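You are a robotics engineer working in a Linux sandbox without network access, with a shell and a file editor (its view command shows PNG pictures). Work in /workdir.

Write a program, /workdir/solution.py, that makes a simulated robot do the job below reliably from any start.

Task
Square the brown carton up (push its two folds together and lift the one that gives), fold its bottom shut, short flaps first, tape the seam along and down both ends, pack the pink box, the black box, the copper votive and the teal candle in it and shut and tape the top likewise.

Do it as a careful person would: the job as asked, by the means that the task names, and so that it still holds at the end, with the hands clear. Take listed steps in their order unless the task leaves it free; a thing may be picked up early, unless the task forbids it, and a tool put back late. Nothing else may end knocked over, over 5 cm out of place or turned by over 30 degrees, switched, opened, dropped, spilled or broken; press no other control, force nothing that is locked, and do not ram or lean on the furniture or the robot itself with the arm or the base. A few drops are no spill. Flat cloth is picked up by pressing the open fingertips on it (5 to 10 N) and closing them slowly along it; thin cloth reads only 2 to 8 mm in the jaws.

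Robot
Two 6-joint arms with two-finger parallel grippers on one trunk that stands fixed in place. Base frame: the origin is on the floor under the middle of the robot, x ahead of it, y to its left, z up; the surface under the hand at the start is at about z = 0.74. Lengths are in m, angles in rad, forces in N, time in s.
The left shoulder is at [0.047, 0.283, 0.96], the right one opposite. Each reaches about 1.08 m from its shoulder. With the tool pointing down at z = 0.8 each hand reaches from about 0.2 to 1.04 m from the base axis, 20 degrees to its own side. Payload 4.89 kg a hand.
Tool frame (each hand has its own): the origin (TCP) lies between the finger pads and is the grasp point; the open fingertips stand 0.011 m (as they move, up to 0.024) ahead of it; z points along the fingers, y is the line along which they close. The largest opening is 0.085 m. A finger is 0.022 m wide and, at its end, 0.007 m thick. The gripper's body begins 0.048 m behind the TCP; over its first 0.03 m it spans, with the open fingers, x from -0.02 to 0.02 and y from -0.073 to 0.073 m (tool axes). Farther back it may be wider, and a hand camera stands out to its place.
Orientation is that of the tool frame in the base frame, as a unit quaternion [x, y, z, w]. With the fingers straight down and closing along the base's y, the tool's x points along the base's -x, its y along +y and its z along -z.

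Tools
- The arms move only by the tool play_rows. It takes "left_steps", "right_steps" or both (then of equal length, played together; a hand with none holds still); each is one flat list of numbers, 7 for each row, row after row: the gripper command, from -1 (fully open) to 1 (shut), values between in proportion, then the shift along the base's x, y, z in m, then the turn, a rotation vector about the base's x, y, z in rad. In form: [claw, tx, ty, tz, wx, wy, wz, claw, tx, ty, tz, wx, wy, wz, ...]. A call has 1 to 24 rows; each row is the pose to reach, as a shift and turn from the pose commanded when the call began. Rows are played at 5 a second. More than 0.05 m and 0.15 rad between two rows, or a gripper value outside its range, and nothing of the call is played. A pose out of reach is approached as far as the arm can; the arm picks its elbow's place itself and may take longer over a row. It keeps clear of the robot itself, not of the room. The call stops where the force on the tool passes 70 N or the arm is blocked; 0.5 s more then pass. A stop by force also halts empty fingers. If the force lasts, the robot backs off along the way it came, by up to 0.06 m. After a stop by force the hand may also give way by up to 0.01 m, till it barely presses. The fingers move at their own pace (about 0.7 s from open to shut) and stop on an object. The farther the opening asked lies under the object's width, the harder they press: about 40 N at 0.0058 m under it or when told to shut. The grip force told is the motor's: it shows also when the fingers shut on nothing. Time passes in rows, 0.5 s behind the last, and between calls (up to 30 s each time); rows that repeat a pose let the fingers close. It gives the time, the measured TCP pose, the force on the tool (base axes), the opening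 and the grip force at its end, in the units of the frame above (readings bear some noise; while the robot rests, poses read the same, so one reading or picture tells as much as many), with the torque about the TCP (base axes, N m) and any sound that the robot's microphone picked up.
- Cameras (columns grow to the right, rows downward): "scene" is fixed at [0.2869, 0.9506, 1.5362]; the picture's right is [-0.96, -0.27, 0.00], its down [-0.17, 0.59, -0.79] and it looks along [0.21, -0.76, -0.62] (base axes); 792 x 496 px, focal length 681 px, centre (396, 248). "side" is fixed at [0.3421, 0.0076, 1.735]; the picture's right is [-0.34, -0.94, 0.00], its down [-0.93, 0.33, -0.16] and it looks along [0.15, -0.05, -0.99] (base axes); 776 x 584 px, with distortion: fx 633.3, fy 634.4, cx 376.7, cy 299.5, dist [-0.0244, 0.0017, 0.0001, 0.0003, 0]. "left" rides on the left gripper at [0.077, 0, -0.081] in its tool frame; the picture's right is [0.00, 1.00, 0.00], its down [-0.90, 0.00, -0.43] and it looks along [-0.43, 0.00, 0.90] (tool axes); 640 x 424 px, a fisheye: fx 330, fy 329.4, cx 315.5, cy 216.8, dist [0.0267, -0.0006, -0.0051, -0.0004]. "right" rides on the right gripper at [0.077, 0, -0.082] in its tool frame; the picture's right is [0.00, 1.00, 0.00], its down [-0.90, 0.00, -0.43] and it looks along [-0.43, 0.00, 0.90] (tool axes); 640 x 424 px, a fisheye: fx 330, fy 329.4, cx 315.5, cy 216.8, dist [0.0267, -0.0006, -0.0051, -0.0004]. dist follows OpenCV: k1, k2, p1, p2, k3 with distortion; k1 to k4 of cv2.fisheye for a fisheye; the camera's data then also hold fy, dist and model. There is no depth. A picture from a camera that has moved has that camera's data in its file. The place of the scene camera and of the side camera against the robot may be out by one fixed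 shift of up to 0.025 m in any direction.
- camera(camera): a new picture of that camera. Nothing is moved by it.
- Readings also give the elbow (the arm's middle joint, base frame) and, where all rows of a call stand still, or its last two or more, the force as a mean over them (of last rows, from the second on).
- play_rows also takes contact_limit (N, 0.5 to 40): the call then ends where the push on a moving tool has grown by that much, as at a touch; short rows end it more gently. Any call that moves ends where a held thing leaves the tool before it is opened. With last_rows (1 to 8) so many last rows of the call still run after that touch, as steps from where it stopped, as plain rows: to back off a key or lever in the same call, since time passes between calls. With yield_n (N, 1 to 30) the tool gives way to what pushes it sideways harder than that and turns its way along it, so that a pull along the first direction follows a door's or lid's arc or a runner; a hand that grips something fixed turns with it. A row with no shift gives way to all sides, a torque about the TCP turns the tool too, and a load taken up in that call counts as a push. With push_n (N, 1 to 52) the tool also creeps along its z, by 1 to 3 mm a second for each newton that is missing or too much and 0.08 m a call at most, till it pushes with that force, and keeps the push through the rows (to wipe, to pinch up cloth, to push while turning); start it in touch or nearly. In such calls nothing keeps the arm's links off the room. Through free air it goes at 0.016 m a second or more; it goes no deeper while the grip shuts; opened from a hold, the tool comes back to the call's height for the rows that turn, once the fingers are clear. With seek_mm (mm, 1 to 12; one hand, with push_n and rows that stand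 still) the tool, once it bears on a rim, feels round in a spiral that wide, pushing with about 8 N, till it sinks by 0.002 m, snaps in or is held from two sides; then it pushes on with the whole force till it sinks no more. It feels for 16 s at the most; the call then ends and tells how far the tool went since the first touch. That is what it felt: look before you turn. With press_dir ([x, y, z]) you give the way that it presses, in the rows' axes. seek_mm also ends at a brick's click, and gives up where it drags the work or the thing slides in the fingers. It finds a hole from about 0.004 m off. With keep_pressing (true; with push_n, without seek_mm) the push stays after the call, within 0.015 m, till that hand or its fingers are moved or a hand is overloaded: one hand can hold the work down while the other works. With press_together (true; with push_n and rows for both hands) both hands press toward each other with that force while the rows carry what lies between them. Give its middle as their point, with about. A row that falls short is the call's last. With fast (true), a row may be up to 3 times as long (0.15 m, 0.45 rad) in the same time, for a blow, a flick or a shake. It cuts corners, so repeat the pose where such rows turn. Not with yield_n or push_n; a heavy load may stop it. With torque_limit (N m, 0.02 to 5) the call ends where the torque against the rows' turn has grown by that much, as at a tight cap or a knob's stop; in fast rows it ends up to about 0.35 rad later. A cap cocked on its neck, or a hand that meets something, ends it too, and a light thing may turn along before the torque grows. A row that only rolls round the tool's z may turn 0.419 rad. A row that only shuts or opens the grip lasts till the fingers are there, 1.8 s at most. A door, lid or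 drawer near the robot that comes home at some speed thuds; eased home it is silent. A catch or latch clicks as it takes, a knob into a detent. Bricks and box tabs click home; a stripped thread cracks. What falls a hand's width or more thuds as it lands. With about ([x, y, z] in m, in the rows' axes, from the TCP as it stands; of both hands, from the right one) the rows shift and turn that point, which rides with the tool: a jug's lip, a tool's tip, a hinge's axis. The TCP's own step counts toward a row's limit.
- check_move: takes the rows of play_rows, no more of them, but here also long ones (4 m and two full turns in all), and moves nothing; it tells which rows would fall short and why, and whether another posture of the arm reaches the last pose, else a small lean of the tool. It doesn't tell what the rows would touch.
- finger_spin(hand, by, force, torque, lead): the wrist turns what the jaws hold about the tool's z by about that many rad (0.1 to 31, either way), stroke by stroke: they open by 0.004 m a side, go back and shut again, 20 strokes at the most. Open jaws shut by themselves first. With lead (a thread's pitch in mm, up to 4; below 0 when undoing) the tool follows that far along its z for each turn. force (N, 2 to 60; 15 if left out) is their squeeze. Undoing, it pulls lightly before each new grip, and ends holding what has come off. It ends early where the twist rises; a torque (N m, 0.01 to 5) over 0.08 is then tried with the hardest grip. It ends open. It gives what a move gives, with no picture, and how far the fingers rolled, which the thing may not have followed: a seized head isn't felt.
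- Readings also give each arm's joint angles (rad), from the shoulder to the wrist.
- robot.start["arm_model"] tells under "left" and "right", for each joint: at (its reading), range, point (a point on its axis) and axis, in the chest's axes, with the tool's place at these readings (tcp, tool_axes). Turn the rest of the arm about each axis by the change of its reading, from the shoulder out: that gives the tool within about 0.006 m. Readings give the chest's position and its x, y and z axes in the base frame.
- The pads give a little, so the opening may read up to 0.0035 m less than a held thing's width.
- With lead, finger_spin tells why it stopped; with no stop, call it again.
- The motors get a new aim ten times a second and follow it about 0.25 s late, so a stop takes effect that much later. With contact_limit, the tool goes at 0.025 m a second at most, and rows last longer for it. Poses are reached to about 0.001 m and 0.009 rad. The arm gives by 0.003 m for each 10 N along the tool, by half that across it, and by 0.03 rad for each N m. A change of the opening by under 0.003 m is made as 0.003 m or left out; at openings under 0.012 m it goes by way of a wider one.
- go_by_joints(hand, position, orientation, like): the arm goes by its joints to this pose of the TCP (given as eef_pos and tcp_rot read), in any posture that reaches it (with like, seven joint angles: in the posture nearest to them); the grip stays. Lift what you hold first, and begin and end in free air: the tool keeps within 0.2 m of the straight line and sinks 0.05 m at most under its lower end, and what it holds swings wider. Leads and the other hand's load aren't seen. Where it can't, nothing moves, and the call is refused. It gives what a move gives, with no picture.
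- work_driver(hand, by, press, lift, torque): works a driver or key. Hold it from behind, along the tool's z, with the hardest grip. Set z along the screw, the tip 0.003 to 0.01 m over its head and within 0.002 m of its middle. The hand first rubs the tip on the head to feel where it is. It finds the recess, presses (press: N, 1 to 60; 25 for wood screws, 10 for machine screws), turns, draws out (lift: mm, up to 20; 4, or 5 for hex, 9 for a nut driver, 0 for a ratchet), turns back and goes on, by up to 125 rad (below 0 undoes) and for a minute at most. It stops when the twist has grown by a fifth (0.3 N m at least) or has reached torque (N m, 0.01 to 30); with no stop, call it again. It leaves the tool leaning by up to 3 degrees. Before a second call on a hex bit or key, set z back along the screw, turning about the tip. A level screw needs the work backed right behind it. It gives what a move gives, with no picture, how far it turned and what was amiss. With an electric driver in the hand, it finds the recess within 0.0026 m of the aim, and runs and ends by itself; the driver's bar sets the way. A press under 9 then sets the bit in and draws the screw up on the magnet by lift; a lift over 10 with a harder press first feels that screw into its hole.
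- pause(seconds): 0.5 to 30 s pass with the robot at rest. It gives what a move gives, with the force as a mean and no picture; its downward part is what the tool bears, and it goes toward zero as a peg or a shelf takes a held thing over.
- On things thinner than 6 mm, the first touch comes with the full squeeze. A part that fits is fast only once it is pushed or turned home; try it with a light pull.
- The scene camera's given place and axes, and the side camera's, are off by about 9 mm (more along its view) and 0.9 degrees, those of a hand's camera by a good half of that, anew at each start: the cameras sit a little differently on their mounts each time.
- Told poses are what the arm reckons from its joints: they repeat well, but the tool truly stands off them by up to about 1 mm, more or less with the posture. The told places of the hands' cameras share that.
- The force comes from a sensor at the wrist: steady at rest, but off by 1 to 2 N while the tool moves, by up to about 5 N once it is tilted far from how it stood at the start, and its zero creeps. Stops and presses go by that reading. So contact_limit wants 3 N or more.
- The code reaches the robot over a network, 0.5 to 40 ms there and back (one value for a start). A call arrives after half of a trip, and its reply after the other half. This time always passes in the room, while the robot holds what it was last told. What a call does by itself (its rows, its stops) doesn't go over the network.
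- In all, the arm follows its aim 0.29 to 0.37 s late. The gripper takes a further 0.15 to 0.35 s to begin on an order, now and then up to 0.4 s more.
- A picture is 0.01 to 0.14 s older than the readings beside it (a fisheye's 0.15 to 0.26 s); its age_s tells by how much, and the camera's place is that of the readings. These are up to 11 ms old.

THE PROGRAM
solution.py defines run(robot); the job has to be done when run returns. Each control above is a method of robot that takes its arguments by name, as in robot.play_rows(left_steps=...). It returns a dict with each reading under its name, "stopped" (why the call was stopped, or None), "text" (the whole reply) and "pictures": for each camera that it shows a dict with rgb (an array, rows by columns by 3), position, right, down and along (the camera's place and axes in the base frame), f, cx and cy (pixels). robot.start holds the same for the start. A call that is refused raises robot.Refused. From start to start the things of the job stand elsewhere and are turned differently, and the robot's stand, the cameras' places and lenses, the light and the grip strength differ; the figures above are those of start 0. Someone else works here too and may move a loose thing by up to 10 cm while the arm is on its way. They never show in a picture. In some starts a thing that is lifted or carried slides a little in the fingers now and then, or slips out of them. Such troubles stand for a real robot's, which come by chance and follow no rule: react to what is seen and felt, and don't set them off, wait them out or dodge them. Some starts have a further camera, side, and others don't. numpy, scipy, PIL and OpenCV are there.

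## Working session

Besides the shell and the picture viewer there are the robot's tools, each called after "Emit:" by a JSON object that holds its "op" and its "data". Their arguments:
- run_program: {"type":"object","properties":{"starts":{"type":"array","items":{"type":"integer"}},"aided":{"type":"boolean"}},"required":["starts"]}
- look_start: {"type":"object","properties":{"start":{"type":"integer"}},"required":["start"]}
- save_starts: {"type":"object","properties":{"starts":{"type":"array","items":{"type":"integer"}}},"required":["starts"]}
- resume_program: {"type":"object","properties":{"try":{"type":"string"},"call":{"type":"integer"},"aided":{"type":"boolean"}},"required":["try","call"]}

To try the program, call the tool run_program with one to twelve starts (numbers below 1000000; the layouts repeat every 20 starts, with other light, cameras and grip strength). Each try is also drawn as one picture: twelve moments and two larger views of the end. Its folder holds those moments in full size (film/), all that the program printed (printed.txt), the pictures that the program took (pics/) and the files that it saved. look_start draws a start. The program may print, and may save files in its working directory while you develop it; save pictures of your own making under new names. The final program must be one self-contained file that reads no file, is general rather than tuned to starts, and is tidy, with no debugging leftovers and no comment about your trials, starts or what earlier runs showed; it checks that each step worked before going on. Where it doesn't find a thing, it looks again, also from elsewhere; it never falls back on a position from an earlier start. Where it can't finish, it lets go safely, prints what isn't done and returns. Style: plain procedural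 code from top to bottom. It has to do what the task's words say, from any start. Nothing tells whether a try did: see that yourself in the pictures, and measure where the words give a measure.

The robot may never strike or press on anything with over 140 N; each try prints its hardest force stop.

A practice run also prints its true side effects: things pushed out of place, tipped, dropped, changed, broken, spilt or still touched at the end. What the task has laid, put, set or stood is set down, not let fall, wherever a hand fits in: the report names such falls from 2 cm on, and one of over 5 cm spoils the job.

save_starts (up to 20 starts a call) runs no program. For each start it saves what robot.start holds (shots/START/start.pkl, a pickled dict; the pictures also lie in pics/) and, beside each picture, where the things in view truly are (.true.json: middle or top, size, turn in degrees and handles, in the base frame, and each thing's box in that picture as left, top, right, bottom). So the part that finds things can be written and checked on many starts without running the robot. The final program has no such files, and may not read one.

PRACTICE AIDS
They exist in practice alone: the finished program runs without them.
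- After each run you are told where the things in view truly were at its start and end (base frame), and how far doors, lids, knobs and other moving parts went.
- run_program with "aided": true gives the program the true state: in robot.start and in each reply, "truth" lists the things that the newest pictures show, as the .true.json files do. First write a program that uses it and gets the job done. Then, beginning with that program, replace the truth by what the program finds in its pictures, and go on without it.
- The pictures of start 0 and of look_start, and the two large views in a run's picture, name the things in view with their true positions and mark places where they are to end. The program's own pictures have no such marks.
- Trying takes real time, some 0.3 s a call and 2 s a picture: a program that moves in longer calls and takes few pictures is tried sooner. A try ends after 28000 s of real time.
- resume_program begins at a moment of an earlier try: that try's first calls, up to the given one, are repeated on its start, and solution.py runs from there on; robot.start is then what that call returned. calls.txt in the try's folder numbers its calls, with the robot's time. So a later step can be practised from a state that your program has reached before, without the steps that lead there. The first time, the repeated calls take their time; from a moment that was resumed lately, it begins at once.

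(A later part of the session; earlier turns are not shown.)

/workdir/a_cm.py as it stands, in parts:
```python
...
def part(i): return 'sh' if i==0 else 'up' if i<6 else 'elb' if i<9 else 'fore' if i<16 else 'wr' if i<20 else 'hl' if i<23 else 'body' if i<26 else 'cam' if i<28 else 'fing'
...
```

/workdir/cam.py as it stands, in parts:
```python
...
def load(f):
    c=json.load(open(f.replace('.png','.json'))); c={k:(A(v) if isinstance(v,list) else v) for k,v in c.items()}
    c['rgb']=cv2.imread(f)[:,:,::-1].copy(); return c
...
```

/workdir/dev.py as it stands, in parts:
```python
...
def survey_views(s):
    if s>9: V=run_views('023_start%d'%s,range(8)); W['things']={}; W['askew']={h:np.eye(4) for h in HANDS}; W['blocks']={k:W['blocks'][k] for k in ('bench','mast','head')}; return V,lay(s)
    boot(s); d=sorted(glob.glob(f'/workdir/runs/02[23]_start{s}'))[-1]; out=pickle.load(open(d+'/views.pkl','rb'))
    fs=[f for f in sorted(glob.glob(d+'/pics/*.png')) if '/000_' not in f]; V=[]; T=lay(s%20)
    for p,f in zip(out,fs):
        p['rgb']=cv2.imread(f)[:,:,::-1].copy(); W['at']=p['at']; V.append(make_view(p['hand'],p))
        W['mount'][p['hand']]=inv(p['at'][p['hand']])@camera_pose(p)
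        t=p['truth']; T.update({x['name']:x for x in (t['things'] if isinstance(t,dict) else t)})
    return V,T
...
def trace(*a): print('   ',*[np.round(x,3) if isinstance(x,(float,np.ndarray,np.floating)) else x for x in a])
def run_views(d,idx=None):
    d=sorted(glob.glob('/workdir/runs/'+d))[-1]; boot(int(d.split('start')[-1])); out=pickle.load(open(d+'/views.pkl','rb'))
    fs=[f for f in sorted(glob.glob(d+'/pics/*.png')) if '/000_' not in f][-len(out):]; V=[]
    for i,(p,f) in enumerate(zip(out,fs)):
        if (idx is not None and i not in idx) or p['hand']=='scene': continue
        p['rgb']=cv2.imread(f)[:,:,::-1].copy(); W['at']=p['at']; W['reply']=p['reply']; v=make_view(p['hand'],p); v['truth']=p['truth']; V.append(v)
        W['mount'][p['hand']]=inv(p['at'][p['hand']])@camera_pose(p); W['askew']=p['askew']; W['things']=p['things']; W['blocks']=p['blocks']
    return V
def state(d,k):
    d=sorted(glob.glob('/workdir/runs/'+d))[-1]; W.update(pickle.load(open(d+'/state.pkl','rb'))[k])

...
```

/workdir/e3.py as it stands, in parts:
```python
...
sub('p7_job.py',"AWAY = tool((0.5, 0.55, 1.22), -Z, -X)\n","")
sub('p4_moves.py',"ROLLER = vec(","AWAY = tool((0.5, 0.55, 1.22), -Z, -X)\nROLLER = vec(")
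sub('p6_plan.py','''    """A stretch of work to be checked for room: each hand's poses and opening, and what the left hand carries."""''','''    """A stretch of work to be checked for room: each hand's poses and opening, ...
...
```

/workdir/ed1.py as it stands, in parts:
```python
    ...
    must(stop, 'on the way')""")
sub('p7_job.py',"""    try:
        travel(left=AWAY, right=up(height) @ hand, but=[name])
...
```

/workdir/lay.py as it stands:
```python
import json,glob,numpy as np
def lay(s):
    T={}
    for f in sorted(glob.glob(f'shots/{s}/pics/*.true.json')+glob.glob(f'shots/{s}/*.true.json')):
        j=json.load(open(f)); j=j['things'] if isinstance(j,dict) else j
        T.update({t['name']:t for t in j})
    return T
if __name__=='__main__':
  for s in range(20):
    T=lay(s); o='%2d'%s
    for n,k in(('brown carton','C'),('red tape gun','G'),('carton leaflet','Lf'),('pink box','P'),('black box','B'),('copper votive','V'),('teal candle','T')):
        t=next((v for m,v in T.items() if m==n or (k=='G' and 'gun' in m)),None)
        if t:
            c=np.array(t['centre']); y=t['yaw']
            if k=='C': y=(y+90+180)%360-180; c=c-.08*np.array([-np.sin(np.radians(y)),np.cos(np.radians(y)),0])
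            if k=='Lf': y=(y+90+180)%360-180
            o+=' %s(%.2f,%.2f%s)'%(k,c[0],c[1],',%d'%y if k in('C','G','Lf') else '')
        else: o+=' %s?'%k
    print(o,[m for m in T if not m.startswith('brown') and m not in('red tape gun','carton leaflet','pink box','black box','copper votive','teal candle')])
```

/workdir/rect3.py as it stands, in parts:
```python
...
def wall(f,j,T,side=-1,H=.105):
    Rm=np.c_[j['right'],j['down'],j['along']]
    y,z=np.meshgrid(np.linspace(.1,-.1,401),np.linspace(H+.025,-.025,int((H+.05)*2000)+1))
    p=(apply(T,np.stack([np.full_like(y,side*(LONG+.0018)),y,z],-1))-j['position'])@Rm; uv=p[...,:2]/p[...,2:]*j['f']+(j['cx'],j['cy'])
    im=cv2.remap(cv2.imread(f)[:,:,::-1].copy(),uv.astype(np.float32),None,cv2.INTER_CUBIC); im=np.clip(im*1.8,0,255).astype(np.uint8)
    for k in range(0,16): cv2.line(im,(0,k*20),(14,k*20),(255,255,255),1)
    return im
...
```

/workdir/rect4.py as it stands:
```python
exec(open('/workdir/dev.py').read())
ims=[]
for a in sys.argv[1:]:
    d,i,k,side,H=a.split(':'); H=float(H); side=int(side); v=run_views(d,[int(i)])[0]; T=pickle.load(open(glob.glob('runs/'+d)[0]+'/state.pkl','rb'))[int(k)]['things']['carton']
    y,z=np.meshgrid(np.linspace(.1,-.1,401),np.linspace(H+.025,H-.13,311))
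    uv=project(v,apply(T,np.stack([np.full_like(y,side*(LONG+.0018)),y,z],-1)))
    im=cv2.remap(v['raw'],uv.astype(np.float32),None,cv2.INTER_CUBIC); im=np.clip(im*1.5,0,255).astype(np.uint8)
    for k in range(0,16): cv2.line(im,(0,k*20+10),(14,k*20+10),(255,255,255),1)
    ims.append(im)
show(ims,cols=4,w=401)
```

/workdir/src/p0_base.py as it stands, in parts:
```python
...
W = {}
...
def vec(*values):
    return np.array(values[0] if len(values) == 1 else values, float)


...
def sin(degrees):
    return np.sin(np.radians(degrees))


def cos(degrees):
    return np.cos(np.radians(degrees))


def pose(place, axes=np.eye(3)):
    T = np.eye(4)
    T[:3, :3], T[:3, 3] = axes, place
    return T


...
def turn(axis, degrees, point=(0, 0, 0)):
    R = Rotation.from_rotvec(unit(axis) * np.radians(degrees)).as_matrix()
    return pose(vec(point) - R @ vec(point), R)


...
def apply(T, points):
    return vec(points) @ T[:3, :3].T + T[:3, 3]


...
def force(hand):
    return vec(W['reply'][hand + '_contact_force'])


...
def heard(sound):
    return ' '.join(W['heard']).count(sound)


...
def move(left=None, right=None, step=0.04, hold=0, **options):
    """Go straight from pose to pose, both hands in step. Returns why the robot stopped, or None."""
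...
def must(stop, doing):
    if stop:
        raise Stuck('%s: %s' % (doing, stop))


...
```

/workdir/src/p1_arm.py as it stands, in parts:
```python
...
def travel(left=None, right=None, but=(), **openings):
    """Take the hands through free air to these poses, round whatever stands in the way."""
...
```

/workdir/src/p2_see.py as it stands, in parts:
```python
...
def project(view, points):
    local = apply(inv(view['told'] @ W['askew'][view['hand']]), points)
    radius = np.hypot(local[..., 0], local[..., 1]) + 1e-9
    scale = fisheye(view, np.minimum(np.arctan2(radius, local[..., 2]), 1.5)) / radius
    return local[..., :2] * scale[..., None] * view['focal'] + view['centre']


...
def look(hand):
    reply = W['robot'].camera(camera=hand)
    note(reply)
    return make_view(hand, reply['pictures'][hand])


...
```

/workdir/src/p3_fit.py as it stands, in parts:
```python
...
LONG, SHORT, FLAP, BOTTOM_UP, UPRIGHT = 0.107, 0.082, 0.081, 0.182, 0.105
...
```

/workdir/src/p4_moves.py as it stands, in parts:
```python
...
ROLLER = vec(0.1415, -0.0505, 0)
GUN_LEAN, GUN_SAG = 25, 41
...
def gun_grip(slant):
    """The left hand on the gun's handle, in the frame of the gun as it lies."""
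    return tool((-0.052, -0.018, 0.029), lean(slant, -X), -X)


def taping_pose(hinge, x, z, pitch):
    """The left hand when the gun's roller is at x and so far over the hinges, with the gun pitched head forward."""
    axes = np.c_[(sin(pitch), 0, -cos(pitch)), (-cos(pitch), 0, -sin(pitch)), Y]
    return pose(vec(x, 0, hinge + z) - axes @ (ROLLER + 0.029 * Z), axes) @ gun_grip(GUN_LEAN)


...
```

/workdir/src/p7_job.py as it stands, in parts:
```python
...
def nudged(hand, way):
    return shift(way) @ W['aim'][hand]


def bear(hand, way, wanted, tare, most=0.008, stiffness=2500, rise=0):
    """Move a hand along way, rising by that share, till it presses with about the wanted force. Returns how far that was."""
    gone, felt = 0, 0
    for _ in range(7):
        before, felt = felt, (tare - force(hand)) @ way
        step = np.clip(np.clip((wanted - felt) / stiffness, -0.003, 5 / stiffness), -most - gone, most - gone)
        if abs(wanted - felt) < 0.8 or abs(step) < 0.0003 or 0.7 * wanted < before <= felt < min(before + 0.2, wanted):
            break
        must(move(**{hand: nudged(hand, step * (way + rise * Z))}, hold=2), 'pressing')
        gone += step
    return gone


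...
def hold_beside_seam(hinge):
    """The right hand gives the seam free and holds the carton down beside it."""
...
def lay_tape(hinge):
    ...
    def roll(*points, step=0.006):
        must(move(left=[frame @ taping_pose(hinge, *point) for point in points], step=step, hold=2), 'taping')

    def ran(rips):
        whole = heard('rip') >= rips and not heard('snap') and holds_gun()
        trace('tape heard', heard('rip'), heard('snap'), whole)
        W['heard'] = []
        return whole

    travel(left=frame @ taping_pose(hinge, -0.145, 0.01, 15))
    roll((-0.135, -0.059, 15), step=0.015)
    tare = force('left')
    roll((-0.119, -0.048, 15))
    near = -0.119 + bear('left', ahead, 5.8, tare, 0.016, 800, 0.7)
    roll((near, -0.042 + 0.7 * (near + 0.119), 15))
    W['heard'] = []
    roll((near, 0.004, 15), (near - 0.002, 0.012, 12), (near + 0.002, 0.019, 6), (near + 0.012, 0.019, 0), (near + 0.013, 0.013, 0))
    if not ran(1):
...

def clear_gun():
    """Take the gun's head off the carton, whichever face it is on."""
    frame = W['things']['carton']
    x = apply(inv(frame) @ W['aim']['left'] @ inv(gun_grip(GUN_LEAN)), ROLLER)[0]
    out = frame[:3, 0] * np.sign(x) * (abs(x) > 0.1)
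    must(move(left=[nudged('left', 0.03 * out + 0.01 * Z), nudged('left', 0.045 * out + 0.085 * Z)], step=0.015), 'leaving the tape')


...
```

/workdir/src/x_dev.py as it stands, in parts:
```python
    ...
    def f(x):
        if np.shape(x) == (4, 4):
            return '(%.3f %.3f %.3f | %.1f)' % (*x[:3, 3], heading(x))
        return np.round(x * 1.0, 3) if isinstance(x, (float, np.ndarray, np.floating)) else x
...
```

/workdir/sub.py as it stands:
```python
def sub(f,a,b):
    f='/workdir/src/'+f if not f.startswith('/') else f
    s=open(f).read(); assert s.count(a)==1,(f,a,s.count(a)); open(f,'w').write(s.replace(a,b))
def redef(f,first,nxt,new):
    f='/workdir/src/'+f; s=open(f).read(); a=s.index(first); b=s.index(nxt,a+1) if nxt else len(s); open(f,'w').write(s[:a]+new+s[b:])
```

```bash
cd /workdir && python3 rect4.py 050_start112:4:4:-1:0.182 050_start112:5:4:1:0.182; ./tl 049_start108 250 520 | cut -c1-170 | head -120
```

```text
251 -25,368,60 F-0.4,-0,0.4 o61 R-1,4 
254 176,437,37 F-0.3,-1,0.3 o61 R-1,3 
254.1 gun [ 0.455 0.428 10.01 ] 0.708 0.706
254.1 gun slant 10
259 70,360,-44 F-0.4,0,-0.7 o61 R-1,4 
258.7 gun [ 0.45 0.426 10.471] 0.87 0.8
260 67,358,-108 F0.1,0,-0.2 o61 R-1,3 
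263 76,357,-153 F-0.2,-0,-0.5 o61 R-1,3 
265 76,357,-153 F-0.0,-0,-0.2 o22g6 R-1,3 
268 75,356,-84 F-0.0,-0,-3.5 o22g9 R-1,3 
270 75,356,-84 F-0.1,1,-4.1 o22g21 R-1,3 
272 76,357,16 F0.5,0,-5.0 o22g20 R-1,4 
273 76,357,16 F0.5,0,-5.1 o22g20 R-2,8 
274 76,357,16 F0.4,0,-4.9 o22g21 R-3,11 
276 76,357,16 F0.7,-0,-5.0 o22g20 R-3,13 
280 -7,182,166 F0.3,2,-7.7 o22g21 R-3,12 
283 -6,113,166 F0.6,4,-7.6 o22g21 R-3,13 
284 -6,138,226 F0.2,2,-8.0 o22g20 R-3,13 
288 -227,0,188 F0.6,3,-7.2 o22g20 R-3,13 
290 -216,-1,120 F0.7,2,-7.5 o22g20 R-3,13 
292 -201,0,131 F-2.2,3,-8.3 o22g21 R-2,13 
294 -198,0,133 F-3.4,3,-7.7 o22g20 R-0,13 
295 -196,0,134 F-4.2,2,-8.0 o22g21 R-1,12 
296 -195,0,135 F-4.2,2,-7.8 o22g21 R-0,13 
297 -195,0,141 F-3.5,3,-8.4 o23g21 R-0,13 rip
301 -173,0,204 F-2.0,3,-6.2 o22g21 R-3,13 
304 -132,0,209 F-4.5,2,-1.7 o23g20 R-2,12 snap, rip
303.7 tape heard 1 1 False
306 -132,1,292 F-0.1,3,-7.8 o22g20 R-1,12 
310 -34,162,234 F0.8,3,-7.1 o22g20 R-2,13 snap
313 76,357,17 F0.1,0,-4.5 o22g21 R-2,13 
316 76,357,-127 F-0.7,0,-1.3 o22g20 R-2,12 
318 76,357,-149 F0.6,1,-3.0 o22g21 R-1,4 stopped in row 1 (left hand): the force on the too
320 76,357,-149 F-0.4,1,-0.5 o61 R-1,4 
321 68,359,-50 F0.1,0,-0.7 o61 R-1,3 
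324 -19,126,206 F0.0,0,-0.7 o61 R-2,4 
327 105,140,180 F-0.4,-0,-0.2 o61 R-1,4 
327.0 bottom shut [ 0.464 0.038 21.892 2.781 90. 90. 90. 90. ] 0.558 0.681
327.0 gun slant 10
332 67,360,-44 F0.4,-0,-0.6 o61 R-2,4 
331.8 gun [ 0.45 0.425 10.499] 0.862 0.712
333 69,358,-108 F0.2,0,-0.4 o61 R-2,5 
336 77,357,-153 F-0.1,0,-0.6 o61 R-2,5 
338 77,357,-153 F0.6,-0,-0.6 o22g6 R-1,4 
341 77,357,-84 F-0.4,0,-3.1 o22g8 R-2,5 
343 77,357,-84 F-0.1,-0,-2.6 o22g21 R-2,4 
346 76,358,18 F0.2,0,-4.6 o22g21 R-1,4 
347 76,358,18 F0.5,0,-5.3 o22g21 R-3,8 
348 76,358,18 F0.5,-0,-5.0 o22g21 R-3,11 
349 76,358,18 F0.7,0,-5.2 o22g21 R-4,13 
354 -7,184,166 F0.3,2,-8.0 o22g21 R-4,13 
357 -5,113,166 F0.9,4,-8.0 o22g20 R-3,13 
358 -6,138,226 F0.6,2,-7.6 o22g20 R-3,13 
362 -227,-1,188 F0.8,3,-7.3 o22g21 R-3,14 
365 -217,0,119 F0.7,3,-7.2 o22g21 R-3,14 
366 -201,0,130 F-2.6,3,-7.5 o22g20 R-2,13 
368 -198,0,132 F-3.9,3,-8.0 o22g20 R-1,14 
369 -197,0,134 F-3.8,3,-7.8 o22g21 R-1,13 
370 -196,0,135 F-3.5,3,-8.5 o22g21 R-0,13 
372 -193,-1,136 F-4.0,3,-8.3 o23g21 R-0,13 
373 -192,0,136 F-4.4,3,-7.7 o23g20 R-1,13 
374 -193,0,143 F-3.1,3,-8.5 o23g20 R-1,13 
377 -170,0,203 F-2.8,3,-4.9 o23g21 R-3,13 rip, rip
380 -131,0,208 F-4.8,3,-3.5 o24g21 R-1,13 
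380.3 tape heard 2 0 True
382 -131,0,206 F-4.4,3,-5.0 o24g21 R-1,13 rip
383 -131,0,202 F-4.1,3,-7.3 o24g20 R1,13 
384 -131,0,201 F-3.8,3,-7.2 o24g21 R0,13 
385 -131,0,199 F-3.8,3,-7.0 o24g22 R0,13 
387 -131,0,196 F-3.4,3,-6.9 o24g21 R0,14 
388 -131,0,194 F-3.4,3,-6.9 o24g21 R0,13 
389 -131,0,192 F-3.7,3,-7.2 o24g21 R0,13 
391 -95,0,194 F-5.6,3,-6.9 o27g21 R2,14 
394 -93,0,278 F0.8,3,-7.8 o22g21 R-1,14 
398 -33,159,279 F0.7,3,-7.8 o22g20 R-1,14 snap
402 78,358,17 F0.1,0,-4.8 o22g21 R-1,14 
405 77,357,-127 F0.2,0,-2.2 o22g20 R-1,13 
407 77,357,-150 F0.1,0,-2.6 o22g21 R-0,4 stopped in row 1 (left hand): the force on the too
409 77,357,-150 F0.4,0,-0.9 o61 R0,4 
410 69,358,-50 F0.1,0,-1.6 o61 R-1,4 
413 -18,126,207 F0.3,0,-0.3 o61 R-1,4 
416 105,140,180 F-0.7,-1,-0.7 o61 R-1,4 
415.9 bottom shut [ 0.465 0.038 21.885 2.717 90. 90. 90. 90. ] 0.567 0.677
415.9 Traceback (most recent call last):
420 104,140,180 F-0.5,-1,-0.9 o61 R-0,1 
424 104,140,260 F-0.4,-0,-1.2 o61 R-0,1 
```

View /workdir/v/a.png

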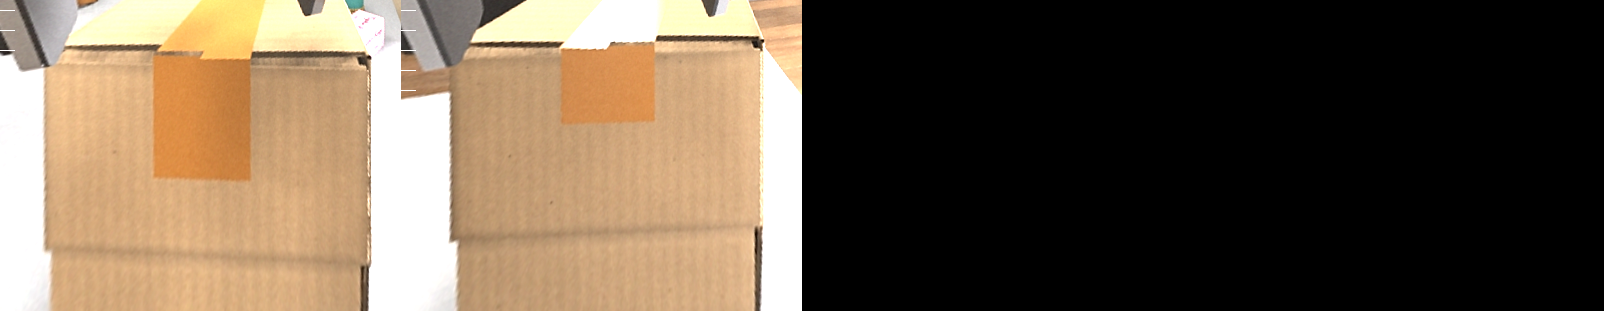

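```bash
cd /workdir && ./tl 049_start108 150 252 | cut -c1-170 | head -70
```

```text
Traceback (most recent call last):
  File "/workdir/./tl", line 13, in <module>
    c,s=np.cos(np.radians(F[2])),np.sin(np.radians(F[2])); R=np.array([[c,s,0],[-s,c,0],[0,0,1]])
                          ~^^^
TypeError: 'NoneType' object is not subscriptable
```

```bash
cd /workdir && grep -n "bottom shut \[\|=====" runs/049_start108/log.txt | cut -c1-120; ./tl 049_start108 166 252 2>&1| cut -c1-170 | head -70
```

```text
1:   0.0 ===== 0 find the things
23:  16.3 ===== 1 square the carton up
58:  87.9 ===== 2 stand it on end
71: 115.6 ===== 3 fold its bottom shut
93: 167.2 bottom shut [ 0.463  0.037 21.618  2.769 90.    89.977 90.    90.   ] 0.449 0.758
94: 167.2 ===== 4 tape its bottom
130: 237.9 bottom shut [ 0.463  0.038 21.561  2.821 90.    90.    90.    90.   ] 0.577 0.69
178: 327.0 bottom shut [ 0.464  0.038 21.892  2.781 90.    90.    90.    90.   ] 0.558 0.681
226: 415.9 bottom shut [ 0.465  0.038 21.885  2.717 90.    90.    90.    90.   ] 0.567 0.677
Traceback (most recent call last):
  File "/workdir/./tl", line 13, in <module>
    c,s=np.cos(np.radians(F[2])),np.sin(np.radians(F[2])); R=np.array([[c,s,0],[-s,c,0],[0,0,1]])
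                          ~^^^
TypeError: 'NoneType' object is not subscriptable
```

```bash
cd /workdir && ./tl 049_start108 168 250 2>&1| cut -c1-170 | head -70; grep "  pic" runs/049_start108/log.txt | sed -n '20,40p' | cut -c1-200
```

```text
172 64,360,-44 F-0.1,-0,-1.0 o60 R-2,13 
171.9 gun [ 0.444 0.425 10.349] 0.88 0.806
173 63,361,-108 F0.1,1,-0.6 o60 R-2,13 
176 71,360,-153 F0.1,1,-0.8 o60 R-2,13 
178 71,360,-153 F0.9,0,-0.7 o22g6 R-2,13 
180 71,360,-84 F-0.4,1,-4.0 o22g8 R-2,13 
182 71,360,-84 F0.0,0,-4.0 o22g20 R-2,13 
184 72,360,16 F-0.4,0,-4.8 o22g21 R-2,13 
189 -6,184,166 F-0.0,2,-7.9 o22g21 R-2,13 
192 -6,113,165 F0.6,4,-6.7 o22g20 R-2,13 
193 -6,138,225 F0.3,3,-7.6 o22g21 R-2,13 
197 -227,1,187 F0.4,3,-7.1 o22g20 R-2,13 
199 -216,1,120 F0.2,3,-7.5 o22g20 R-2,13 
201 -201,0,131 F-2.7,3,-7.8 o22g21 R-1,13 
202 -198,0,133 F-3.3,3,-7.9 o22g21 R-0,13 
204 -196,0,135 F-3.9,3,-8.3 o22g21 R0,12 
205 -193,0,136 F-4.0,3,-8.1 o23g20 R-0,12 
206 -193,0,143 F-3.2,3,-8.4 o23g21 R0,13 rip
210 -171,0,204 F-2.5,3,-7.0 o23g21 R-2,12 rip, rip
212 -131,0,210 F-5.1,3,0.1 o24g21 R-1,12 
212.5 tape heard 2 0 True
215 -94,1,210 F-5.5,2,-3.2 o27g21 R0,12 
216 -92,0,293 F0.3,3,-7.7 o22g21 R-0,12 
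221 -23,177,188 F0.5,2,-6.9 o22g20 R-0,12 snap
224 70,359,17 F0.1,0,-4.6 o22g20 R-1,12 
227 71,359,-127 F-0.9,0,-2.1 o22g20 R-0,12 
229 71,359,-150 F-0.3,1,-2.6 o22g20 R0,2 stopped in row 1 (left hand): the force on the too
231 71,359,-150 F-0.1,0,-0.4 o61 R0,3 
232 63,361,-51 F-0.2,0,-0.8 o61 R-1,4 
235 -19,127,206 F-0.2,-0,-0.6 o61 R-1,3 
238 105,141,180 F-0.7,-0,-0.3 o61 R-1,3 
237.9 bottom shut [ 0.463 0.038 21.561 2.821 90. 90. 90. 90. ] 0.577 0.69
237.9 gun slant 10
243 60,360,-44 F-0.1,-0,0.0 o61 R-1,3 
242.9 gun [ 0.457 0.427 10.624] 0.842 0.669
247 77,479,18 F-0.4,0,-1.1 o61 R-1,4 
 237.9   pic 19 left TRUE [0.435, 0.117, 0.871] -158.0 90 bbf=90 btf=0 bw=92 fbf=90 ftf=2 lbf=89 ltf=0 lw=87 rbf=89 rw=87
 242.9   pic 20 left TRUE [0.435, 0.117, 0.871] -158.0 90 bbf=90 bw=92 fbf=90 ftf=2 lbf=89 ltf=0 lw=87 rbf=89 rw=87
 247.0   pic 21 left TRUE [0.435, 0.117, 0.871] -158.0 90 bbf=90 btf=0 bw=92 fbf=90 ftf=1 lbf=89 ltf=0 lw=87 rbf=89 rw=87
 254.1   pic 22 left TRUE [0.435, 0.117, 0.871] -158.0 90 bbf=89 btf=0 bw=92 fbf=90 ftf=1 lbf=89 ltf=0 lw=87 rbf=89 rw=87
 258.7   pic 23 left TRUE [0.435, 0.117, 0.871] -158.0 90 bbf=89 bw=92 fbf=89 ftf=1 lbf=89 ltf=0 lw=87 rbf=89 rw=87
 324.5   pic 24 left TRUE [0.436, 0.117, 0.871] -158.0 90 bbf=90 btf=0 bw=92 fbf=90 ftf=1 lbf=89 ltf=0 lw=87 rbf=89 rw=87
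 327.0   pic 25 left TRUE [0.436, 0.117, 0.871] -158.0 90 bbf=90 btf=0 bw=92 fbf=90 ftf=1 lbf=89 ltf=0 lw=87 rbf=89 rw=87
 331.8   pic 26 left TRUE [0.436, 0.117, 0.871] -158.0 90 bbf=90 bw=92 fbf=90 ftf=1 lbf=89 ltf=0 lw=87 rbf=89 rw=87
 413.4   pic 27 left TRUE [0.436, 0.117, 0.871] -158.0 90 bbf=90 btf=0 bw=92 fbf=90 ftf=1 lbf=89 ltf=0 lw=87 rbf=89 rw=87
 415.9   pic 28 left TRUE [0.436, 0.117, 0.871] -158.0 90 bbf=90 btf=0 bw=92 fbf=90 ftf=1 lbf=89 ltf=0 lw=87 rbf=89 rw=87
 415.9   pic 29 scene TRUE [0.436, 0.117, 0.871] -158.0 90 bbf=90 btf=0 bw=92 fbf=90 ftf=1 lbf=89 ltf=0 lw=87 rbf=89 rw=87
 423.9   pic 30 scene TRUE [0.436, 0.117, 0.871] -158.0 90 bbf=90 btf=0 bw=92 fbf=90 ftf=1 lbf=89 ltf=0 lw=87 rbf=89 rw=87
```

```bash
cd /workdir && for s in 102 103 104 106 107 108 109 110 111 112; do d=$(ls -d runs/04[5-9]_start$s 2>/dev/null | tail -1); [ -n "$d" ] && echo $d $(grep -o "l\[[^o]*o2[0-9]g[0-9]*" $d/log.txt | grep -o "g[0-9]*$" | sort | uniq -c | sort -rn | head -1); done; grep -n "=====" runs/049_start111/log.txt | sed -n '5,6p'; ./tl 049_start111 230 320 | cut -c1-120 | head -70
```

```text
runs/049_start102 67 g35
runs/049_start103 56 g29
runs/047_start104 86 g33
runs/047_start106 127 g29
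runs/049_start107 127 g41
runs/049_start108 44 g21
runs/047_start109 103 g26
runs/049_start110 168 g26
runs/049_start111 77 g24
runs/049_start112 98 g21
158: 275.3 ===== 4 tape its bottom
240: 416.1 ===== 5 turn it uprightTraceback (most recent call last):
  File "/workdir/./tl", line 13, in <module>
    c,s=np.cos(np.radians(F[2])),np.sin(np.radians(F[2])); R=np.array([[c,s,0],[-s,c,0],[0,0,1]])
                          ~^^^
TypeError: 'NoneType' object is not subscriptable
```

```bash
cd /workdir && ./lg 050_start112 4 4 | cut -c1-130 | sed -n '18,50p'
```

```text
 280.9 l[291,-34,1042] F0,2,-3 o22g20 
 282.8 l[306,-30,1052] F-1,2,-5 o22g20 r[564,28,944] F-1,0,12 o62g3
 284.0 l[311,-29,1056] F-4,1,-3 o22g21 
 285.2 l[312,-29,1058] F-4,0,-5 o22g22 r[565,28,945] F1,0,12 o62g3
 286.5 l[314,-29,1059] F-4,1,-4 o23g22 
 287.7 l[316,-28,1060] F-4,-1,-4 o23g22 
 288.9 heard: rip
 290.2 l[317,-28,1066] F-4,1,-4 o23g22 
 293.4 l[338,-23,1126] F-3,1,-2 o23g22 r[564,29,944] F-1,-1,11 o62g2 heard: rip,rip
 296.4 l[378,-13,1133] F-2,2,8 o22g21 
 297.7 l[378,-14,1133] F-1,1,5 o22g21 
 297.7 NEAR,TOP -0.107 0.014
 299.7 l[412,-6,1135] F-2,1,7 o22g21 heard: rip
 300.9 
 302.1 l[411,-6,1135] F-1,1,4 o22g21 
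 303.4 
 304.6 l[412,-5,1135] F-2,1,7 o22g21 
 305.8 l[412,-6,1135] F-1,1,4 o22g21 
 307.1 
 308.3 l[412,-6,1135] F-1,1,7 o22g22 
 310.3 l[448,3,1136] F-1,2,5 o22g21 heard: rip
 311.8 r[588,-79,979] F0,0,0 o66
 314.2 r[495,-67,970] F1,-2,0 o0
 316.2 r[495,-67,944] F-2,-2,18 o0
 318.8 l[506,16,1136] F-1,1,5 o22g21 heard: rip
 322.3 l[596,36,1132] F-1,1,4 o22g21 heard: rip,rip,rip
 325.1 l[657,50,1115] F0,1,3 o22g21 
 326.3 
 327.6 l[657,50,1114] F1,1,7 o22g21 
 328.8 l[657,50,1114] F-1,1,3 o22g21 
 330.0 l[657,50,1115] F1,2,5 o22g21 
 332.8 l[714,62,1084] F-1,1,0 o22g21 heard: rip
 334.1 l[714,63,1082] F0,1,4 o22g21 
```

```bash
cd /workdir && cat sub.py mk && python3 - <<'EOF'
from sub import *
sub('p4_moves.py', '''def taping_pose(hinge, x, z, pitch):
    """The left hand when the gun's roller is at x and so far over the hinges, with the gun pitched head forward."""
    axes = np.c_[(sin(pitch), 0, -cos(pitch)), (-cos(pitch), 0, -sin(pitch)), Y]
    return pose(vec(x, 0, hinge + z) - axes @ (ROLLER + 0.029 * Z), axes) @ gun_grip(GUN_LEAN)
''', '''def taping_pose(hinge, x, z, pitch, twist=0):
    """The left hand when the gun's roller is at x and so far over the hinges, with the gun pitched head forward.

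    The hand is pitched on by twist about its grip, which presses the roller on an end wall."""
    axes = np.c_[(sin(pitch), 0, -cos(pitch)), (-cos(pitch), 0, -sin(pitch)), Y]
    hand = pose(vec(x, 0, hinge + z) - axes @ (ROLLER + 0.029 * Z), axes) @ gun_grip(GUN_LEAN)
    return turn(Y, -twist, hand[:3, 3]) @ hand
''')
EOF
cat > e_z.py <<'EOF'
EOF
sed -n '1,/^        look(hand)/p' e_w2.py | head -30; grep -n "def gun_shape" -A14 src/p3_fit.py; grep -n "def leaflet_shape" -A8 src/p3_fit.py
```

```text
def sub(f,a,b):
    f='/workdir/src/'+f if not f.startswith('/') else f
    s=open(f).read(); assert s.count(a)==1,(f,a,s.count(a)); open(f,'w').write(s.replace(a,b))
def redef(f,first,nxt,new):
    f='/workdir/src/'+f; s=open(f).read(); a=s.index(first); b=s.index(nxt,a+1) if nxt else len(s); open(f,'w').write(s[:a]+new+s[b:])
#!/usr/bin/env python3
"""mk LAST [RUNDIR FIRST] | mk final"""
import sys,pickle,glob,subprocess,base64,zlib,re
a=sys.argv[1:]
s=''.join(open(f).read() for f in sorted(glob.glob('/workdir/src/p[0-9]*.py')))
if a[0]=='final':
    s=re.sub(r'\n *trace\(.*','',s).rstrip()+'\n'
else:
    state,first=None,0
    if len(a)>1:
        d=glob.glob('/workdir/runs/%s*'%a[1])[0]; first=int(a[2]); Wd=pickle.load(open(d+'/state.pkl','rb'))[first]
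        c=[l.split() for l in open(d+'/calls.txt')]; c=[x for x in c if float(x[1])<=Wd['reply']['time']+.051 and x[3]!='camera'][-1]
        print('resume',d.split('/')[-1],'call',c); state=base64.b64encode(zlib.compress(pickle.dumps(Wd)))
    s+='\nSTATE, FIRST, LAST, SPY = %r, %d, %d, [%s]\n'%(state,first,int(a[0])+1,__import__('os').environ.get('SPY',''))+open('/workdir/src/x_dev.py').read()+(open('/workdir/'+__import__('os').environ['EXP']).read() if 'EXP' in __import__('os').environ else '')
open('/workdir/solution.py','w').write(s); compile(s,'solution.py','exec'); subprocess.run('date')


def walls(hinge, ends=(-1, 1), hand='right'):
    F = W['things']['carton']
    for e in ends:
        best = None
        for back, aside, high in itertools.product((0.1, 0.13, 0.07), (0, -0.05, 0.05, -0.1, 0.1), (0.08, 0.12, 0.16, 0.2)):
            eye, tg = apply(F, (e * (LONG + back), aside, hinge + high)), apply(F, (e * LONG, 0, hinge - 0.03))
            for turn_ in (0, 60, -60):
                T = viewpoint(hand, eye, tg, turn(Z, turn_)[:3, :3] @ unit((tg - eye) * (1, 1, 0)))
                q = {h: solve_joints(h, T if h == hand else W['aim'][h]) for h in HANDS}
                fr = room(q, obstacles(), dict.fromkeys(HANDS, WIDE), only=hand)
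                c = (high + 0.03) / back + 5 * abs(aside) + abs(turn_) / 200
                if fr > 0.025 and (best is None or c < best[0]):
                    best = c, T
        if best:
            travel(**{hand: best[1]}, **{hand + '_gap': WIDE})
            trace('WALL', e, hinge, len(DEV['pics']))
            look(hand)


def checked(hinge):
    tape_seam(hinge)
    travel(left=AWAY)
    walls(hinge)


STEPS[4] = ('tape its bottom', lambda: checked(BOTTOM_UP))
STEPS[9] = ('tape its top', lambda: checked(UPRIGHT))
207:def gun_shape():
208-    return [disc(0.037, 0.0095, 0.0385, 0.054)] + prism(rectangle(-0.1535, -0.027, -0.029, -0.007, 0.041), 0.024)
209-
210-
211-def leaflet_shape():
212-    return [vec((-0.0965, -0.21, 0.002), (0.0965, -0.21, 0.265), (0.0965, 0.21, 0.265), (-0.0965, 0.21, 0.002))]
213-
214-
215-def table_shape():
216-    return [rectangle(0, 0.6, 0, 0.9, 0)]
217-
218-
219-def hull(T, points):
220-    """An obstacle, as the planes round these points of frame T."""
221-    return np.unique(ConvexHull(apply(T, points)).equations.round(6), axis=0)
211:def leaflet_shape():
212-    return [vec((-0.0965, -0.21, 0.002), (0.0965, -0.21, 0.265), (0.0965, 0.21, 0.265), (-0.0965, 0.21, 0.002))]
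213-
214-
215-def table_shape():
216-    return [rectangle(0, 0.6, 0, 0.9, 0)]
217-
218-
219-def hull(T, points):
```

```bash
cd /workdir && cp src/p7_job.py /tmp/p7_before_twist.py && python3 - <<'EOF'
from sub import *
redef('p7_job.py', '''    travel(left=frame @ taping_pose(hinge, -0.145, 0.01, 15))''', 'def clear_gun', '''    def press_on_wall(x, z, pitch, way):
        roll((x, z, pitch), step=0.012)
        tare = force('left')
        x += way * bear('left', way * ahead, 2.6, tare, 0.024, 800)
        for twist in (2, 3.5, 5.5, 8, 11):
            roll((x, z, pitch, way * twist))
            if way * (tare - force('left')) @ ahead > 6:
                break
        trace('wall', x, twist, way * (tare - force('left')) @ ahead)
        return x, way * twist

    travel(left=frame @ taping_pose(hinge, -0.145, 0.01, 15))
    near, twist = press_on_wall(-0.133, -0.047, 15, 1)
    W['heard'] = []
    roll((near, 0.004, 15, twist), (near, 0.012, 14, 1), (near + 0.003, 0.02, 10), (near + 0.009, 0.027, 4), (near + 0.015, 0.027, 0))
    if not ran(1):
        return False
    tare = force('left')
    roll((near + 0.015, 0.019, 0))
    top = 0.019 - bear('left', -Z, 8, tare, 0.016)
    beyond = near + 0.232 + top
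    for x, pitch in ((-0.07, -3), (-0.04, -5), (0.02, -5), (0.06, -20), (0.075, -35), (0.09, -50)):
        roll((x, top, pitch), step=0.008)
        if x == -0.04 and W['grip']['right'] > 0:
            if not ran(1):
                return False
            hold_beside_seam(hinge)
        if (tare - force('left')) @ ahead > 5:
            return False
        trace('top', x, top)
        top -= bear('left', -Z, 8, tare, 0.004, 2500 + 28 * pitch)
    roll((beyond, top, -50))
    if not ran(3):
        return False
    far, twist = press_on_wall(beyond, top - 0.01, -50, -1)
    whole = ran(0)
    roll((far, top - 0.064, -50, twist))
    trace('near, top, beyond, far', near, top, beyond, far)
    whole = whole and heard('rip') > 0
    W['heard'] = []
    for depth, pitch in ((0.064, -42), (0.06, -38), (0.054, -34), (0.046, -29)):
        roll((far, top - depth, pitch, twist))
        if heard('snap'):
            return whole
    return False


''')
sub('p7_job.py', '''def bear(hand, way, wanted, tare, most=0.008, stiffness=2500, rise=0):
    """Move a hand along way, rising by that share, till it presses with about the wanted force. Returns how far that was."""
    gone, felt = 0, 0
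    for _ in range(7):
        before, felt = felt, (tare - force(hand)) @ way
        step = np.clip(np.clip((wanted - felt) / stiffness, -0.003, 5 / stiffness), -most - gone, most - gone)
        if abs(wanted - felt) < 0.8 or abs(step) < 0.0003 or 0.7 * wanted < before <= felt < min(before + 0.2, wanted):
            break
        must(move(**{hand: nudged(hand, step * (way + rise * Z))}, hold=2), 'pressing')
''', '''def bear(hand, way, wanted, tare, most=0.008, stiffness=2500):
    """Move a hand along way till it presses with about the wanted force. Returns how far that was."""
    gone = 0
    for _ in range(9):
        lack = wanted - (tare - force(hand)) @ way
        step = np.clip(np.clip(lack / stiffness, -0.003, 5 / stiffness), -most - gone, most - gone)
        if -2.5 < lack < 0.8 or abs(step) < 0.0003:
            break
        must(move(**{hand: nudged(hand, step * way)}, hold=2), 'pressing')
''')
EOF
cat > tl <<'EOF'
#!/usr/bin/env python3
"""tl RUN T0 T1: taping log in the carton frame (grip position)"""
import sys,re,glob,pickle,numpy as np
d=glob.glob('/workdir/runs/'+sys.argv[1]+'*')[0]; t0,t1=map(float,sys.argv[2:4]); F=None; out=[]
S=pickle.load(open(d+'/state.pkl','rb'))
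for k in (4,9):
    if k in S and S[k]['reply']['time']<=t0+5 or F is None and k in S:
        T=S[k]['things']['carton']; F=(T[0,3],T[1,3],np.degrees(np.arctan2(T[1,0],T[0,0]))); H=922 if k==4 else 845
for l in open(d+'/log.txt'):
    try: t=float(l.split()[0])
    except: continue
    if not t0<=t<=t1 or '  pic' in l: continue
    m=re.match(r' *[\d.]+ +\. l\[(.*?)\] F\[(.*?)\] o(\S+) r\[(.*?)\] F\[(.*?)\] o(\S+) (.*)',l)
    if not m: print(' '.join(l.split())[:110]); continue
    c,s=np.cos(np.radians(F[2])),np.sin(np.radians(F[2])); R=np.array([[c,s,0],[-s,c,0],[0,0,1]])
    v=lambda x:np.array(x.split(','),float)
    p=R@(v(m.group(1))-(F[0]*1000,F[1]*1000,H)); f=R@v(m.group(2)); g=R@v(m.group(5))
    print('%.0f %d,%d F%.1f,%.1f o%s R%.0f %s'%(t,*p[::2].round(),*f[::2],m.group(3),g[2],m.group(7).replace('heard: ','')[:50]))
EOF
cat >> e_w2.py <<'EOF'
_lay = lay_tape


def lay_tape(hinge):
    look('left')
    r = _lay(hinge)
    look('left')
    return r
EOF
EXP=e_w2.py ./mk 4 049_start112 4
```

```text
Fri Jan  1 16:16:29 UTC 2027
resume 049_start112 call ['98', '250.0', 's', 'play_rows']
```

Emit:
{"op": "resume_program", "data": {"try": "049_start112", "call": 98, "aided": true}}

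```text
start 112: the program ran to its end; ended at 381 s after 67 calls; force stops 0; side effects: none; picture: runs/051_start112/film.png
truly, at the start (base frame, m): brown carton middle [0.471, 0.255, 0.742], turned -66.0 degrees; pink box middle [0.632, -0.01, 0.763], turned 23.0 degrees; brown carton inside top [0.431, 0.237, 0.823], turned -66.0 degrees; black box middle [0.755, 0.015, 0.757], turned 38.0 degrees; copper votive middle [0.46, -0.088, 0.771], turned 180.0 degrees; teal candle middle [0.609, -0.108, 0.773], turned -73.0 degrees; brown carton left top flap middle [0.541, 0.313, 0.748], turned to 0.0 degrees (shut 90.0, open 0.0); red tape gun middle [0.61, 0.554, 0.769], turned 8.0 degrees; brown carton front top flap middle [0.555, 0.291, 0.742], turned to 0.0 degrees (shut 90.0, open 0.0); brown carton left wall middle [0.461, 0.278, 0.748], turned to 2.0 degrees (shut 90.0, open 0.0); video lamp middle [0.741, -0.45, 0.513], turned 90.0 degrees; brown carton right wall middle [0.546, 0.085, 0.745], turned to 2.0 degrees (shut 90.0, open 0.0); brown carton right top flap middle [0.626, 0.121, 0.745], turned to -0.0 degrees (shut 90.0, open 0.0); brown carton right bottom flap middle [0.466, 0.05, 0.745], turned to -0.0 degrees (shut 90.0, open 0.0); brown carton back wall middle [0.536, 0.108, 0.751], turned to 178.0 degrees (shut 90.0, open 0.0); brown carton back top flap middle [0.62, 0.145, 0.751], turned to 0.0 degrees (shut 90.0, open 0.0)
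truly, at the end (base frame, m): brown carton middle [0.487, 0.092, 0.871], turned -168.0 degrees; pink box middle [0.719, -0.094, 0.763], turned 150.0 degrees; brown carton inside top [0.505, 0.012, 0.916], turned -168.0 degrees; black box middle [0.755, 0.015, 0.757], turned 38.0 degrees; copper votive middle [0.735, 0.113, 0.771], turned 93.0 degrees; teal candle middle [0.842, -0.082, 0.773], turned -147.0 degrees; brown carton left bottom flap middle [0.566, 0.027, 0.918], turned to 89.9 degrees (shut 90.0, open 0.0); brown carton left wall middle [0.606, 0.034, 0.871], turned to 87.6 degrees (shut 90.0, open 0.0); brown carton front bottom flap middle [0.496, 0.052, 0.922], turned to 90.2 degrees (shut 90.0, open 0.0); brown carton back bottom flap middle [0.507, -0.029, 0.922], turned to 90.2 degrees (shut 90.0, open 0.0); brown carton left top flap middle [0.606, 0.034, 0.784], turned to -0.0 degrees (shut 90.0, open 0.0); brown carton back wall middle [0.516, -0.069, 0.871], turned to 92.4 degrees (shut 90.0, open 0.0); brown carton right bottom flap middle [0.437, -0.004, 0.918], turned to 89.9 degrees (shut 90.0, open 0.0); brown carton front top flap middle [0.487, 0.091, 0.78], turned to 1.4 degrees (shut 90.0, open 0.0); brown carton back top flap middle [0.516, -0.068, 0.78], turned to 1.9 degrees (shut 90.0, open 0.0); brown carton right wall middle [0.397, -0.012, 0.871], turned to 87.6 degrees (shut 90.0, open 0.0)
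truly, parts that move: brown carton left top flap turns from 90 (shut) to 0 (open) degrees: 0 at the start, 0 to 0 on the way, -0 at the end; brown carton front top flap turns from 90 (shut) to 0 (open) degrees: 0 at the start, 0 to 3.3 on the way, 1.4 at the end; brown carton left wall turns from 90 (shut) to 0 (open) degrees: 2 at the start, 2 to 87.6 on the way, 87.6 at the end; brown carton right wall turns from 90 (shut) to 0 (open) degrees: 2 at the start, 2 to 87.6 on the way, 87.6 at the end; brown carton right top flap turns from 90 (shut) to 0 (open) degrees: -0 at the start, -0 to -0 on the way, 0 at the end; brown carton right bottom flap turns from 90 (shut) to 0 (open) degrees: -0 at the start, -0 to 90 on the way, 89.9 at the end; brown carton back wall turns from 90 (shut) to 0 (open) degrees: 178 at the start, 92.4 to 178 on the way, 92.4 at the end; brown carton back top flap turns from 90 (shut) to 0 (open) degrees: 0 at the start, 0 to 1.9 on the way, 1.9 at the end
done 4 t=381
```

```bash
cd /workdir && ./tl 051_start112 268 365; python3 rect4.py $(grep WALL runs/051_start112/log.txt | awk '{print "051_start112:"$5":4:"$3":"$4}')
```

```text
270 -5,166 F0.6,-4.4 o22g22 R11 
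273 -6,165 F0.9,-4.1 o22g21 R11 
274 -7,225 F-0.0,-3.6 o22g21 R11 
274.1 gun off [ 2. -1. 0.] twist 1.8 lean -0.7 [0.07, -0.12, 0.0]
278 -227,188 F0.3,-3.2 o22g21 R11 
280 -214,132 F0.3,-2.7 o22g21 R11 
282 -211,132 F0.7,-3.1 o22g21 R11 
283 -207,132 F1.3,-3.1 o22g21 R12 
284 -202,132 F-0.4,-3.8 o22g21 R11 
285 -201,132 F-1.8,-3.4 o22g21 R11 
286 -201,132 F-3.6,-3.2 o22g22 R11 
288 -201,131 F-3.1,-3.6 o23g21 R11 
289 -202,131 F-4.1,-3.1 o24g22 R11 
290 -201,131 F-3.9,-3.3 o25g22 R11 
291 -201,131 F-4.5,-3.1 o27g22 R10 
291.4 wall -0.119 11 4.849
295 -189,199 F0.5,-3.7 o22g21 R11 rip, rip
298 -136,221 F-0.2,-4.0 o22g21 R11 
298.5 tape heard 2 0 True
300 -137,215 F-0.3,3.2 o22g21 R10 rip
302 -92,216 F-0.4,4.3 o22g21 R10 rip
302.1 top -0.07 0.019
304 -56,217 F-0.5,5.0 o22g22 R10 rip
304.2 tape heard 3 0 True
306 -55,217 F-0.7,3.4 o22g21 R0 
308 -55,217 F-0.2,2.7 o22g22 R-1 
310 -55,217 F-0.3,3.3 o22g22 R20 
310.1 top -0.04 0.019
313 3,217 F0.5,3.6 o22g21 R21 rip
312.7 top 0.02 0.019
316 95,214 F-0.6,3.5 o22g21 R21 rip, rip
316.1 top 0.06 0.019
319 160,196 F1.2,-0.3 o22g21 R21 rip
318.9 top 0.075 0.019
320 159,196 F1.6,5.0 o22g21 R21 
323 217,166 F1.5,0.7 o22g22 R21 rip
323.0 top 0.09 0.016
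324 218,164 F1.5,3.2 o22g22 R21 
327 260,163 F1.3,-4.5 o22g22 R21 rip
326.7 tape heard 6 0 True
328 260,153 F0.6,-3.4 o22g22 R21 
329 256,153 F1.0,-4.6 o22g21 R21 
330 254,153 F2.5,-3.8 o22g22 R21 
332 254,153 F3.6,-3.3 o22g22 R21 
333 254,154 F4.4,-2.6 o23g21 R21 
334 254,154 F4.2,-3.5 o24g22 R21 rip
335 256,154 F4.9,-3.4 o25g22 R21 
336 255,154 F6.3,-2.2 o26g22 R21 
336.5 wall 0.126 11 5.74
336.5 tape heard 1 0 True
339 256,99 F4.7,-3.6 o26g22 R21 rip
339.3 near, top, beyond, far -0.119 0.013 0.132 0.126
341 233,116 F4.8,-4.3 o26g22 R21 snap
341.4 gun off [ 11. -11. 3.] twist 2.2 lean -10.3 [0.24, -0.86, 0.01]
344 232,200 F0.2,-3.5 o24g21 R21 
345 232,200 F0.6,-3.8 o24g22 R-1 
350 176,291 F0.7,-3.8 o22g19 R-0 
353 169,16 F-0.7,-3.0 o22g18 R-1 
356 169,-127 F0.0,-0.6 o22g18 R-1 
358 169,-153 F0.1,4.1 o22g18 R-0 
361 169,-153 F-0.1,1.7 o61 R-1 
362 153,-57 F-0.5,1.6 o61 R-0 
```

View /workdir/v/a.png

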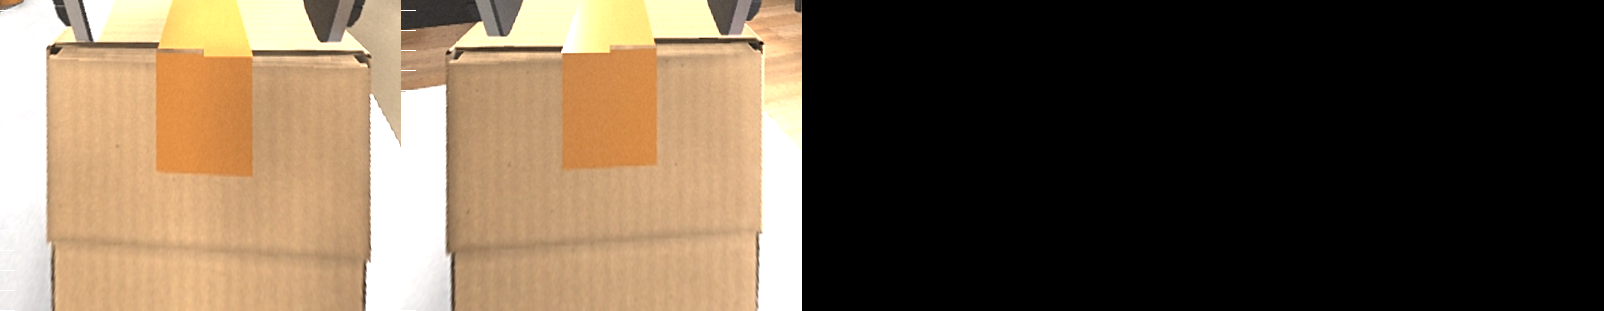

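```bash
cd /workdir && cat > rect5.py <<'EOF'
"""rect5.py RUN... : for each taping of a run, the top view and both walls, small"""
exec(open('/workdir/dev.py').read())
import re
rows=[]
for d in sys.argv[1:]:
  for D in sorted(glob.glob('runs/'+d+'*')):
    d=D.split('/')[-1]
    S=pickle.load(open(D+'/state.pkl','rb')); P=pickle.load(open(D+'/views.pkl','rb'))
    Wl=[l.split() for l in open(D+'/log.txt') if ' WALL ' in l]
    row=[]
    for H in ('0.182','0.105'):
        ws=[w for w in Wl if w[3]==H]
        if not ws:
            row.append(np.zeros((110,410,3),np.uint8)); continue
        H=float(H); i0=int(ws[0][4]); T=P[i0]['things']['carton']; part=[]
        def rect(i,pts):
            v=run_views(d,[i])[0]; uv=project(v,apply(T,pts))
            return np.clip(cv2.remap(v['raw'],uv.astype(np.float32),None,cv2.INTER_CUBIC)*1.2,0,255).astype(np.uint8)
        for side in (-1,0,1):
            if side==0:
                x,y=np.meshgrid(np.linspace(-.125,.125,250),np.linspace(.055,-.055,110))
                part.append(rect(i0-1,np.stack([x,y,np.full_like(x,H+.002)],-1))); continue
            w=[w for w in ws if int(w[2])==side]
            if not w: part.append(np.zeros((110,80,3),np.uint8)); continue
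            y,z=np.meshgrid(np.linspace(.04,-.04,80),np.linspace(H+.005,H-.105,110))
            im=rect(int(w[0][4]),np.stack([np.full_like(y,side*(LONG+.0018)),y,z],-1)); im[65,:8]=255; im[:,-1]=0; im[:,0]=0
            part.append(im)
        row.append(np.hstack(part))
    im=np.ascontiguousarray(np.hstack(row)); cv2.putText(im,d[4:],(84,12),0,.4,(0,0,255),1); rows.append(im)
from PIL import Image
cols=2 if len(rows)>3 else 1
while len(rows)%cols: rows.append(0*rows[0])
Image.fromarray(np.vstack([np.hstack(rows[i:i+cols]) for i in range(0,len(rows),cols)])).save('v/a.png')
EOF
python3 rect5.py 051 049_start111 049_start110
```

```text
(no output)
```

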